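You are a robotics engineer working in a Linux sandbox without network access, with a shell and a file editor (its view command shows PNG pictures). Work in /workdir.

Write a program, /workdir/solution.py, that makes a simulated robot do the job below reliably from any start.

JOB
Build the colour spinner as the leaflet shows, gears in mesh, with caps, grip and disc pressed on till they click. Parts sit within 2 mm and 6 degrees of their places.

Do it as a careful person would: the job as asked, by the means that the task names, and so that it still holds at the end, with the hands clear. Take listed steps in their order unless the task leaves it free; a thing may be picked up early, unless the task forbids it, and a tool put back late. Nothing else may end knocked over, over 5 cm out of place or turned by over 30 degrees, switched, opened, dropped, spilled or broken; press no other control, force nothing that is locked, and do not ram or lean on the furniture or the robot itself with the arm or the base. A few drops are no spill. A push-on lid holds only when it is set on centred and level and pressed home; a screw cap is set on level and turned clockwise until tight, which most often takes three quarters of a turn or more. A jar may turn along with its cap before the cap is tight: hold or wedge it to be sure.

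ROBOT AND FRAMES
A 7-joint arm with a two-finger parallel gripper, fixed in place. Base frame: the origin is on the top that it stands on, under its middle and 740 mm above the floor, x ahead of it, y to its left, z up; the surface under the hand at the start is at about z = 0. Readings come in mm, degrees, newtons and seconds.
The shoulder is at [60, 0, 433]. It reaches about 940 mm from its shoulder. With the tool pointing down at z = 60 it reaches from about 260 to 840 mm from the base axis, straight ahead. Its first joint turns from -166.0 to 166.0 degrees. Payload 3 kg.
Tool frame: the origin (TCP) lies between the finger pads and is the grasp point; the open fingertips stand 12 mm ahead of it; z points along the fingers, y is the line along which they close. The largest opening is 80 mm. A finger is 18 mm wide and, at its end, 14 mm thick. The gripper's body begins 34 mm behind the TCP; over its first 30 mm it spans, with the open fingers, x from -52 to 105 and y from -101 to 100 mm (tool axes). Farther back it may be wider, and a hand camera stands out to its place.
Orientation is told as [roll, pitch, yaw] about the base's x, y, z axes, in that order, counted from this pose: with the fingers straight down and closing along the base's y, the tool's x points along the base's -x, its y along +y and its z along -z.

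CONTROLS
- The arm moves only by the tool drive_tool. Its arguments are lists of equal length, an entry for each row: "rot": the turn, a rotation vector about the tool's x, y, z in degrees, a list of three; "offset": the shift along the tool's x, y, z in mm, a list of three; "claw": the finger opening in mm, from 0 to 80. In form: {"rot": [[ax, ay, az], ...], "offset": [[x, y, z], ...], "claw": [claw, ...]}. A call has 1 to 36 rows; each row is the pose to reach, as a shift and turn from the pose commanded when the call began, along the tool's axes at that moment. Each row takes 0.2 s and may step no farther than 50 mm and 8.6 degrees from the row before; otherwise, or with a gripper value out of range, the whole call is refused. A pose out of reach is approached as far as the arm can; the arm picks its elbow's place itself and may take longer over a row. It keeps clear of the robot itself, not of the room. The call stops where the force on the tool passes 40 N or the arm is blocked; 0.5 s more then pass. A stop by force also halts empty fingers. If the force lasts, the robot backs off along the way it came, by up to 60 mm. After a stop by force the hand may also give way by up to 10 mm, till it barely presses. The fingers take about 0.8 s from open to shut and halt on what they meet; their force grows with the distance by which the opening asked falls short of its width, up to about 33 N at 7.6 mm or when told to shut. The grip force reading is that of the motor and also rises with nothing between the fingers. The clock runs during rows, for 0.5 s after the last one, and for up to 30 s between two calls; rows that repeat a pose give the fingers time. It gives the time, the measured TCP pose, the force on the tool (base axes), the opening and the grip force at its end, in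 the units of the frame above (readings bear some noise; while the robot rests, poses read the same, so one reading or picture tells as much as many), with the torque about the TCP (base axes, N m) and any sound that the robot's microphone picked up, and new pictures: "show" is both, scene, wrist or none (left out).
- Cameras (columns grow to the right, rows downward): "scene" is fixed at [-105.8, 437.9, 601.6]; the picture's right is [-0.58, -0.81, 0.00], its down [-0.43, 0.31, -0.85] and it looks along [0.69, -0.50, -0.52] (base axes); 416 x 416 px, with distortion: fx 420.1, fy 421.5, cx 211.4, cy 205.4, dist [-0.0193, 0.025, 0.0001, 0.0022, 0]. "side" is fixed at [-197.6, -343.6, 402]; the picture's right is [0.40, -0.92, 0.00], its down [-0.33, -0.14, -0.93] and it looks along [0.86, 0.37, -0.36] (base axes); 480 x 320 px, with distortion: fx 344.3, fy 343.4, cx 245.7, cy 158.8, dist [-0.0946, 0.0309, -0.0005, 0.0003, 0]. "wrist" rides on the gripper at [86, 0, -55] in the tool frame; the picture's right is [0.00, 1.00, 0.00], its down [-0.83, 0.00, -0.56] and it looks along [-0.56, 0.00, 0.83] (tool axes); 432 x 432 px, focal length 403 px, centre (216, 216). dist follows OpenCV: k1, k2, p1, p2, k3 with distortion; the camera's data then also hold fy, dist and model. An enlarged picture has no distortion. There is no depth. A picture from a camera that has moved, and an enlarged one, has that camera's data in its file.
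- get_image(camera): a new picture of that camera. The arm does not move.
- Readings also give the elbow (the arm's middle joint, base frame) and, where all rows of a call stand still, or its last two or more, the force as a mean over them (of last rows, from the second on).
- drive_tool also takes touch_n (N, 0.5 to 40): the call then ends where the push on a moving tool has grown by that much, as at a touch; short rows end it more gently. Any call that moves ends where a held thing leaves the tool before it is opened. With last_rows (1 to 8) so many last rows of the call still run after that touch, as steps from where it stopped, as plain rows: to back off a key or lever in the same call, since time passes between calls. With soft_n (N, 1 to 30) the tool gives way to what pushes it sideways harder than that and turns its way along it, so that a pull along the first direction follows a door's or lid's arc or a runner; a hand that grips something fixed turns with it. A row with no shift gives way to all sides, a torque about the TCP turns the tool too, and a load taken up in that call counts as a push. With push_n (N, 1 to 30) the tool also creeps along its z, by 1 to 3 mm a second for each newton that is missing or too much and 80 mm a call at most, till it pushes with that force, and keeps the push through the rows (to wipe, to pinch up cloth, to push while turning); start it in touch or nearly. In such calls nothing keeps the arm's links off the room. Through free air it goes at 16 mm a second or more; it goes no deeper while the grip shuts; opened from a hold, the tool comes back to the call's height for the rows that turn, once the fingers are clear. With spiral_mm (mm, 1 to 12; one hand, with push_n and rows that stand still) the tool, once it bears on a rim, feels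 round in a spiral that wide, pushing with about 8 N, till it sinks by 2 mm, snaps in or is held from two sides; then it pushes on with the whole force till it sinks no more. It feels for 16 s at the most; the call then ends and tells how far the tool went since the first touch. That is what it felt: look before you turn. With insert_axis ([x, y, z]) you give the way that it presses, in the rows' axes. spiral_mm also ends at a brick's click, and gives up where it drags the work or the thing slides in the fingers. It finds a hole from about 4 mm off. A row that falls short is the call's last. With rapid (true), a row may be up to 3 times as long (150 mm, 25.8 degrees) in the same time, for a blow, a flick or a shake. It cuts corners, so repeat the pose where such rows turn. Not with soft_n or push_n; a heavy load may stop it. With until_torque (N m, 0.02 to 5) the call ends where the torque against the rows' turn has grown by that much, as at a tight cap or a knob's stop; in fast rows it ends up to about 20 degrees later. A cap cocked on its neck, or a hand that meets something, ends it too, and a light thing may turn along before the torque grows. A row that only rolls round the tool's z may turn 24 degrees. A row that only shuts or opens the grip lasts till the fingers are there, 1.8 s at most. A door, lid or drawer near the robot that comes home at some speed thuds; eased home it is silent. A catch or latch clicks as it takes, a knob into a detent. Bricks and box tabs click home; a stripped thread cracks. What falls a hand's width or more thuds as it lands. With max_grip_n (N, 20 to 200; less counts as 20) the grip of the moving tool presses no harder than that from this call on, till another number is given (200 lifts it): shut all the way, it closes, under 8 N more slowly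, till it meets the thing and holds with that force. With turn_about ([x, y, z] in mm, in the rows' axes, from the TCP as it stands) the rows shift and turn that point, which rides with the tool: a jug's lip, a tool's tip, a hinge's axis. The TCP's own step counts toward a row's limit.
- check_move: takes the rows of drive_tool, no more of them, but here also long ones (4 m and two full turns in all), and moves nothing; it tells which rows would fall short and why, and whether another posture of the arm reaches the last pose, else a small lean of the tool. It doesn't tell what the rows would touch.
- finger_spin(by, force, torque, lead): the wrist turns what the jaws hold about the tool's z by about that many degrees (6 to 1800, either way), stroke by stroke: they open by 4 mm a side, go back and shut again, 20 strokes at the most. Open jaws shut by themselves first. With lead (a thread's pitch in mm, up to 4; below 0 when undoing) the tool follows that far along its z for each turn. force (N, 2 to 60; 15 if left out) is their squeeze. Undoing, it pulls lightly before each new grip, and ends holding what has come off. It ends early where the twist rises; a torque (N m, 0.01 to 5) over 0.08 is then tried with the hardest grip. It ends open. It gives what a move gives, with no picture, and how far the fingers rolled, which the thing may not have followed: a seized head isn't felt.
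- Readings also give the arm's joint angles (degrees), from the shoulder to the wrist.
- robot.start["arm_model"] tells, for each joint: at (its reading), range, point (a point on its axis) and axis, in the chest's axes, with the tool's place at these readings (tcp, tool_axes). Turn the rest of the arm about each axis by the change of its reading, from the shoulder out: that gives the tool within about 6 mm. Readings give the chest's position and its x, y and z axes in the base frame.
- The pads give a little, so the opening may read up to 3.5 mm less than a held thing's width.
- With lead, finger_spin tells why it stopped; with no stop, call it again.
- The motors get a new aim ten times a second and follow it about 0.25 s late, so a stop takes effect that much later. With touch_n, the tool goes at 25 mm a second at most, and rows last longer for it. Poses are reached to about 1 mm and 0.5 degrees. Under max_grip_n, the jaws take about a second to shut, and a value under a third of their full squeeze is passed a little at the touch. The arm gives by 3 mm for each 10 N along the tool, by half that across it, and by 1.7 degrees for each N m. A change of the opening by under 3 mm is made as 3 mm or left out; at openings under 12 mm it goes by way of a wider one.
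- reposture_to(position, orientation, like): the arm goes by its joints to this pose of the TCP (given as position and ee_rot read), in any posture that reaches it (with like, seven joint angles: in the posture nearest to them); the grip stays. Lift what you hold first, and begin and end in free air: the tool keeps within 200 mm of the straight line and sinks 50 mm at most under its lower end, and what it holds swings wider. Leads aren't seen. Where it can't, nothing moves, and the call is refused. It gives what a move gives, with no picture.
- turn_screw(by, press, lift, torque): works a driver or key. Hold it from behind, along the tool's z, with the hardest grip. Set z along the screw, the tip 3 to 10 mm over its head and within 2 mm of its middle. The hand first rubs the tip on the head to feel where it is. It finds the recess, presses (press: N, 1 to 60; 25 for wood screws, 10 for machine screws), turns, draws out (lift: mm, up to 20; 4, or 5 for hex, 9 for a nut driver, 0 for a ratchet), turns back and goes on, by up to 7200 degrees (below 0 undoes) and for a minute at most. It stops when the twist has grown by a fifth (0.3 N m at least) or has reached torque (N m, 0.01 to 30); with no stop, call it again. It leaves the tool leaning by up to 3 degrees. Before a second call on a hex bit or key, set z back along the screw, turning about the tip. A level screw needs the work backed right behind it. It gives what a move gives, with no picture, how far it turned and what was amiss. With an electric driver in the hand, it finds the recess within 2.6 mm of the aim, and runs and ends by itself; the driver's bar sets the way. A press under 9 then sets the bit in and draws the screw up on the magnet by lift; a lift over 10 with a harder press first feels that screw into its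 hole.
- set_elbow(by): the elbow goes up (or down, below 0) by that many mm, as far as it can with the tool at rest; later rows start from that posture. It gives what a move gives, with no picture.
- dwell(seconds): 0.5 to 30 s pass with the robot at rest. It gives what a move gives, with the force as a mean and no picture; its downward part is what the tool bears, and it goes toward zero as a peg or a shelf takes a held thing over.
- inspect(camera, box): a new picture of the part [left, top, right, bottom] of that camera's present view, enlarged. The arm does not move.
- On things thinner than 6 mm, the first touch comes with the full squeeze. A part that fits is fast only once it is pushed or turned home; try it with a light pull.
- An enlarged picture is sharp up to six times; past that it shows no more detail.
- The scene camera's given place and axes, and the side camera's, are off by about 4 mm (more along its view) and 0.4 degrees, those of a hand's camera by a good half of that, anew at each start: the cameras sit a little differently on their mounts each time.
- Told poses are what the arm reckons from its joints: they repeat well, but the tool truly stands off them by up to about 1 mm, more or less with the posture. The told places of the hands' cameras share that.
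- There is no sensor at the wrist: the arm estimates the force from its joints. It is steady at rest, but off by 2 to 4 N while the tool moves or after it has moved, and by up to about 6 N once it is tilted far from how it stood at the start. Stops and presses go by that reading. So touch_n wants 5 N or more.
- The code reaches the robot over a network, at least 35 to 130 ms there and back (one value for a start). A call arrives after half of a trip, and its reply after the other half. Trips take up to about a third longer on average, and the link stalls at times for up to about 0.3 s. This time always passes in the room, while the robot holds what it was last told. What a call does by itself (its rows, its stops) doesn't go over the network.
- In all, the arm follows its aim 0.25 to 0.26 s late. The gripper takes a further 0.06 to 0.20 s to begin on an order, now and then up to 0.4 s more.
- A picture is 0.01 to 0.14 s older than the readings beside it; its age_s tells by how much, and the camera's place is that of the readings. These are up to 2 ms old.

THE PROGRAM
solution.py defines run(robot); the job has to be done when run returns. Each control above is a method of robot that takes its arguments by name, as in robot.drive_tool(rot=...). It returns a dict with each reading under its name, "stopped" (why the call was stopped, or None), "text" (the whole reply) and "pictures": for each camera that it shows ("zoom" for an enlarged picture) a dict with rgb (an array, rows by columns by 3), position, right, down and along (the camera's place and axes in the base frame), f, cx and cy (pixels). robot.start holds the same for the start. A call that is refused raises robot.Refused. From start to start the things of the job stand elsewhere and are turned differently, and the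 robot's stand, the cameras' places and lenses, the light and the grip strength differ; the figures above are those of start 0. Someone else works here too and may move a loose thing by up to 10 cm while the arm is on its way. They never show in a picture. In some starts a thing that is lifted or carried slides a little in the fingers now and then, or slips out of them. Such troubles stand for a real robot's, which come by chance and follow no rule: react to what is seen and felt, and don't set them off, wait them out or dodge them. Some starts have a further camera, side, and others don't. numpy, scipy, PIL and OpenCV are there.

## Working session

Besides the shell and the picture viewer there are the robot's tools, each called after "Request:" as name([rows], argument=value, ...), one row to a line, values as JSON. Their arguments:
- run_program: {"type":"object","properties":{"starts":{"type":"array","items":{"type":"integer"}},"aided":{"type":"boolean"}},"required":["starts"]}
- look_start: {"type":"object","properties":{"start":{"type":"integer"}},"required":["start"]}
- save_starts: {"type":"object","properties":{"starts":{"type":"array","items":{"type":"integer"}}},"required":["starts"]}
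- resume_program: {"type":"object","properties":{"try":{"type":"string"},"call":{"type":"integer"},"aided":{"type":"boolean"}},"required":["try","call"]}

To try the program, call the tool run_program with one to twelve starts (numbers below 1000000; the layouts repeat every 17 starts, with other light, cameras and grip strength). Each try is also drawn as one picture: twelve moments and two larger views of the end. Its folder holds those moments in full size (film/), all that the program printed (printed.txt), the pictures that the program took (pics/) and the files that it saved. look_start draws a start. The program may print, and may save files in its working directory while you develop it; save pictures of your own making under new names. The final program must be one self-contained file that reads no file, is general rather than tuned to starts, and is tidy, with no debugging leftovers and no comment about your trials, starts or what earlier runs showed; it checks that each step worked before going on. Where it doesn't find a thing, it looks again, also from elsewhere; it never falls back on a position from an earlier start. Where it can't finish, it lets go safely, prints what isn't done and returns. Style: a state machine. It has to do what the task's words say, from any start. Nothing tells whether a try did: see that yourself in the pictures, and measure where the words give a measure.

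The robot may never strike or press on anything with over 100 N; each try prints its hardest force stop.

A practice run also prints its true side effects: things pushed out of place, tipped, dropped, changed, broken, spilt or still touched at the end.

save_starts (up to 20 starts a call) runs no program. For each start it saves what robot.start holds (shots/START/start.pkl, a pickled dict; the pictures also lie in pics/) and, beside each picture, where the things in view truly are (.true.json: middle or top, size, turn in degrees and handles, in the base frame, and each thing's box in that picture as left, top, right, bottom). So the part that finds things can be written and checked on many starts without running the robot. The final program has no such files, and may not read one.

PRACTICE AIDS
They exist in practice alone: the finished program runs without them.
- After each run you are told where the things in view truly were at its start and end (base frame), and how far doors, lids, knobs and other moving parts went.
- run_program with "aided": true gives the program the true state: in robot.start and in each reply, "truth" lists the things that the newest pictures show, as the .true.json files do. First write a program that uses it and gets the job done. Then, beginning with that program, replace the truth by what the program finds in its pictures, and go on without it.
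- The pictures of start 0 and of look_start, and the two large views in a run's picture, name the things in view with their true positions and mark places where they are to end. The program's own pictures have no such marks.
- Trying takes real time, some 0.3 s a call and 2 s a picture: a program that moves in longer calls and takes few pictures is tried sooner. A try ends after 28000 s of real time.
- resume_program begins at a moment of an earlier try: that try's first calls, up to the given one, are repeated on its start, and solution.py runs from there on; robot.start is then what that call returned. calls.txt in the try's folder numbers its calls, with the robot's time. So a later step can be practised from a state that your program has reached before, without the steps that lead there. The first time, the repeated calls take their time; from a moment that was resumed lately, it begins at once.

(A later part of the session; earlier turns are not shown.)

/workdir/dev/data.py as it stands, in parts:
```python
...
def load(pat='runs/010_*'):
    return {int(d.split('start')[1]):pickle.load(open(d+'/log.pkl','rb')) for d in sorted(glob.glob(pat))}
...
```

View /tmp/inc060.png

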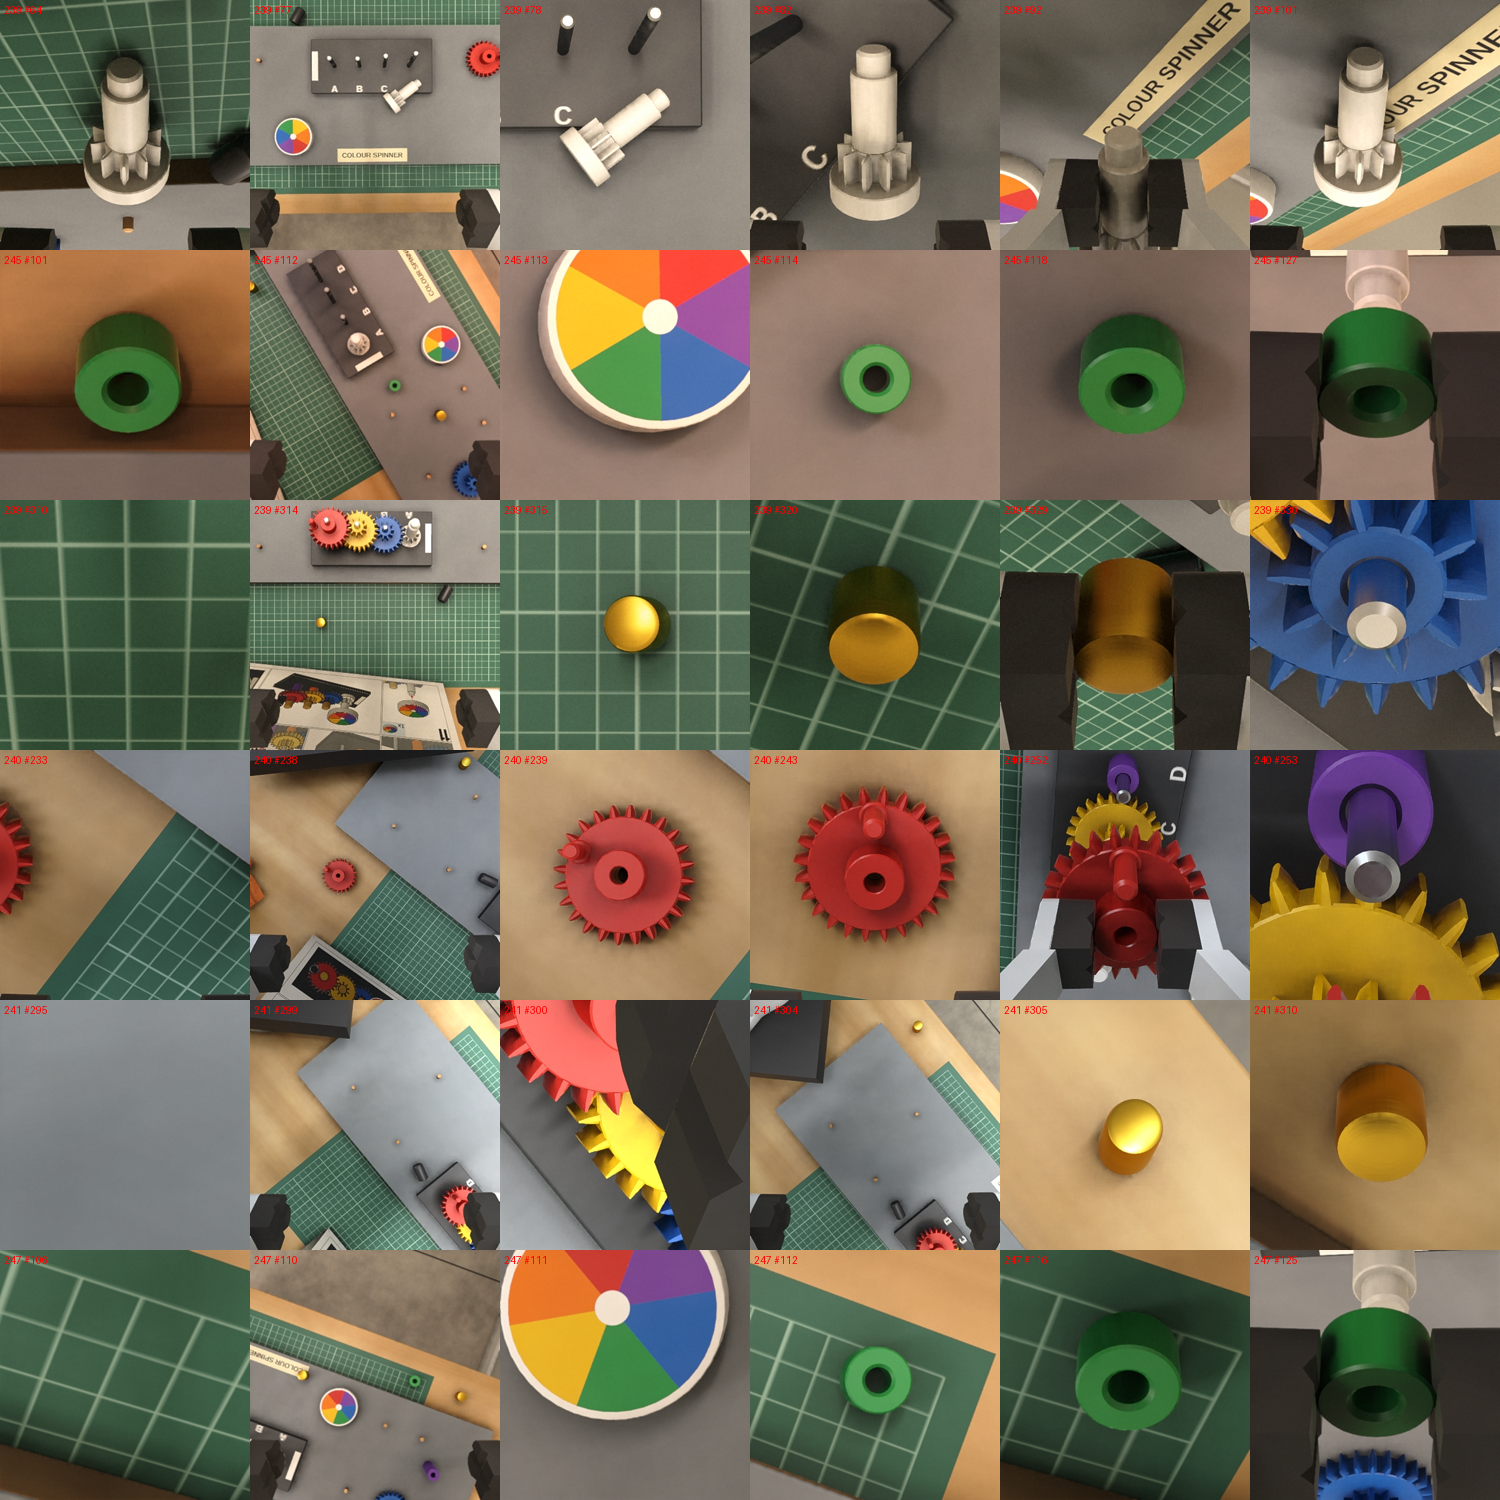

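```bash
cd /workdir && python3 - <<'E'
import glob,os,re,json,numpy as np
# call patterns of each insertion: 7 moves = plain fit, 9 = clicked at the first press
for d in sorted(glob.glob('runs/060_start*')):
    if not os.path.exists(d+'/calls.txt'): continue
    C=[l.split() for l in open(d+'/calls.txt')]
    s=''.join({'drive_tool':'d','check_move':'c','dwell':'w','get_image':'G','inspect':'i','set_elbow':''}[c[3]] for c in C)
    print(d[-3:],[len(m) for m in re.findall(r'wii(d{6,})',s)],'re-presses',[len(m) for m in re.findall(r'wi(d{8,})',s)])
# end poses in the plate's frame: plate, then pinion, blue, yellow, crank, grip, disc (x, y, z), crank turn
E={236:((308,-393,135),(345,-430),(320,-405),(296,-381),(271,-357),(259,-344),(345,-430),133),
237:((392,305,-136),(429,341),(405,317),(380,293),(355,269),(342,257),(429,341),-137),
238:((494,-60,180),(546,-60),(512,-60),(477,-60),(443,-60),(425,-60),(546,-60),180),
239:((308,-394,135),(345,-430),(320,-406),(296,-382),(272,-357),(259,-344),(345,-430),135),
240:((393,308,-135),(429,344),(405,320),(381,295),(356,271),(344,258),(429,344),-134),
241:((342,-357,135),(379,-394),(355,-369),(330,-345),(306,-321),(292,-309),(379,-394),138),
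242:((389,308,-136),(426,343),(401,320),(376,295),(352,272),(339,259),(426,343),-133),
243:((495,-60,180),(547,-60),(512,-61),(478,-60),(443,-60),(425,-60),(547,-60),179),
244:((496,-60,180),(547,-60),(513,-60),(478,-60),(444,-60),(426,-60),(547,-60),179),
245:((428,272,-135),(464,309),(440,284),(416,260),(392,236),(379,223),(464,309),-136),
247:((392,308,-135),(429,345),(405,320),(380,296),(356,271),(343,258),(429,345),-134)}
nom=np.array([-51.75,-17.25,17.25,51.75,69.75,-51.75])
for s,e in E.items():
    x,y,a=e[0]; c,n=np.cos(np.radians(a)),np.sin(np.radians(a)); P=(np.array(e[1:7])-(x,y))@np.array([[c,-n],[n,c]])
    print(s,'worst off %.1f mm'%np.hypot(P[:,0]-nom,P[:,1]).max(),'crank turn',(e[7]-a+180)%360-180)
d='runs/060_start237'; C=[l.split() for l in open(d+'/calls.txt')]
cs=[int(c[0]) for c in C if c[3] in('get_image','inspect')]; P=sorted(p for p in glob.glob(d+'/pics/*.json') if not os.path.basename(p).startswith('000'))
M=dict(zip(cs,P))
for k in (160,187,217,244,271,298,330,359,385,437,503,537):
    k=min(c for c in cs if c>=k); print(k,json.load(open(M[k]))['position'])
E
grep -n "^AXLES" solution.py
```

```text
236 [7, 7, 7, 7, 7, 7, 22, 9, 9, 9, 9, 9, 12] re-presses []
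237 [7, 7, 10, 7, 7, 7, 9, 9, 7, 9, 9, 14] re-presses []
238 [7, 7, 7, 7, 7, 7, 7, 9, 9, 9, 9, 9] re-presses []
239 [7, 7, 7, 7, 7, 7, 9, 9, 9, 9, 15, 9] re-presses [8]
240 [7, 7, 7, 7, 7, 7, 9, 9, 9, 9, 9, 9] re-presses []
241 [7, 7, 7, 7, 7, 7, 9, 9, 7, 9, 9, 9] re-presses []
242 [7, 7, 7, 7, 7, 7, 9, 9, 9, 9, 9, 9] re-presses []
243 [7, 7, 7, 7, 7, 7, 7, 9, 9, 9, 9, 9] re-presses []
244 [7, 7, 7, 7, 7, 7, 7, 9, 9, 9, 9, 9] re-presses []
245 [7, 7, 7, 7, 7, 7, 9, 9, 9, 9, 9, 9] re-presses []
247 [7, 7, 7, 7, 7, 7, 9, 9, 9, 9, 9, 9] re-presses []
236 worst off 0.7 mm crank turn -2
237 worst off 0.6 mm crank turn -1
238 worst off 0.8 mm crank turn 0
239 worst off 0.8 mm crank turn 0
240 worst off 0.8 mm crank turn 1
241 worst off 1.5 mm crank turn 3
242 worst off 1.2 mm crank turn 3
243 worst off 1.0 mm crank turn -1
244 worst off 0.8 mm crank turn -1
245 worst off 0.8 mm crank turn -1
247 worst off 0.8 mm crank turn 1
160 [263.6, 370.8, 183.8]
187 [264.2, 371.2, 184.7]
217 [264.6, 371.5, 185.7]
244 [265.7, 371.4, 185.6]
271 [264.7, 370.4, 185.0]
298 [264.1, 370.0, 184.7]
330 [264.3, 371.4, 183.8]
359 [264.1, 371.5, 183.8]
385 [264.6, 371.3, 185.0]
437 [264.9, 371.8, 183.9]
503 [265.3, 371.3, 183.4]
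537 [265.4, 372.1, 185.0]
385:AXLES = {'A': (-51.68, 61.6), 'B': (-17.23, 59.0), 'C': (17.23, 69.0), 'D': (51.68, 79.0)}
```

```bash
cd /workdir && cmp solution.py runs/060_start247/solution.py && echo "solution.py is the file that was tried" && grep -nE "open\(|pickle|truth|print\(|TODO|debug" solution.py; grep -nE "^(import|from) " solution.py
```

```text
solution.py is the file that was tried
2218:        print('Not done: ' + '; '.join(left) if left else 'The colour spinner is built.')
7:from collections import Counter
8:from copy import copy
9:from dataclasses import dataclass, replace
10:from enum import Enum, auto
11:from functools import lru_cache, partial
12:from itertools import product
14:import cv2
15:import numpy as np
16:from scipy.optimize import least_squares
17:from scipy.spatial.transform import Rotation
```

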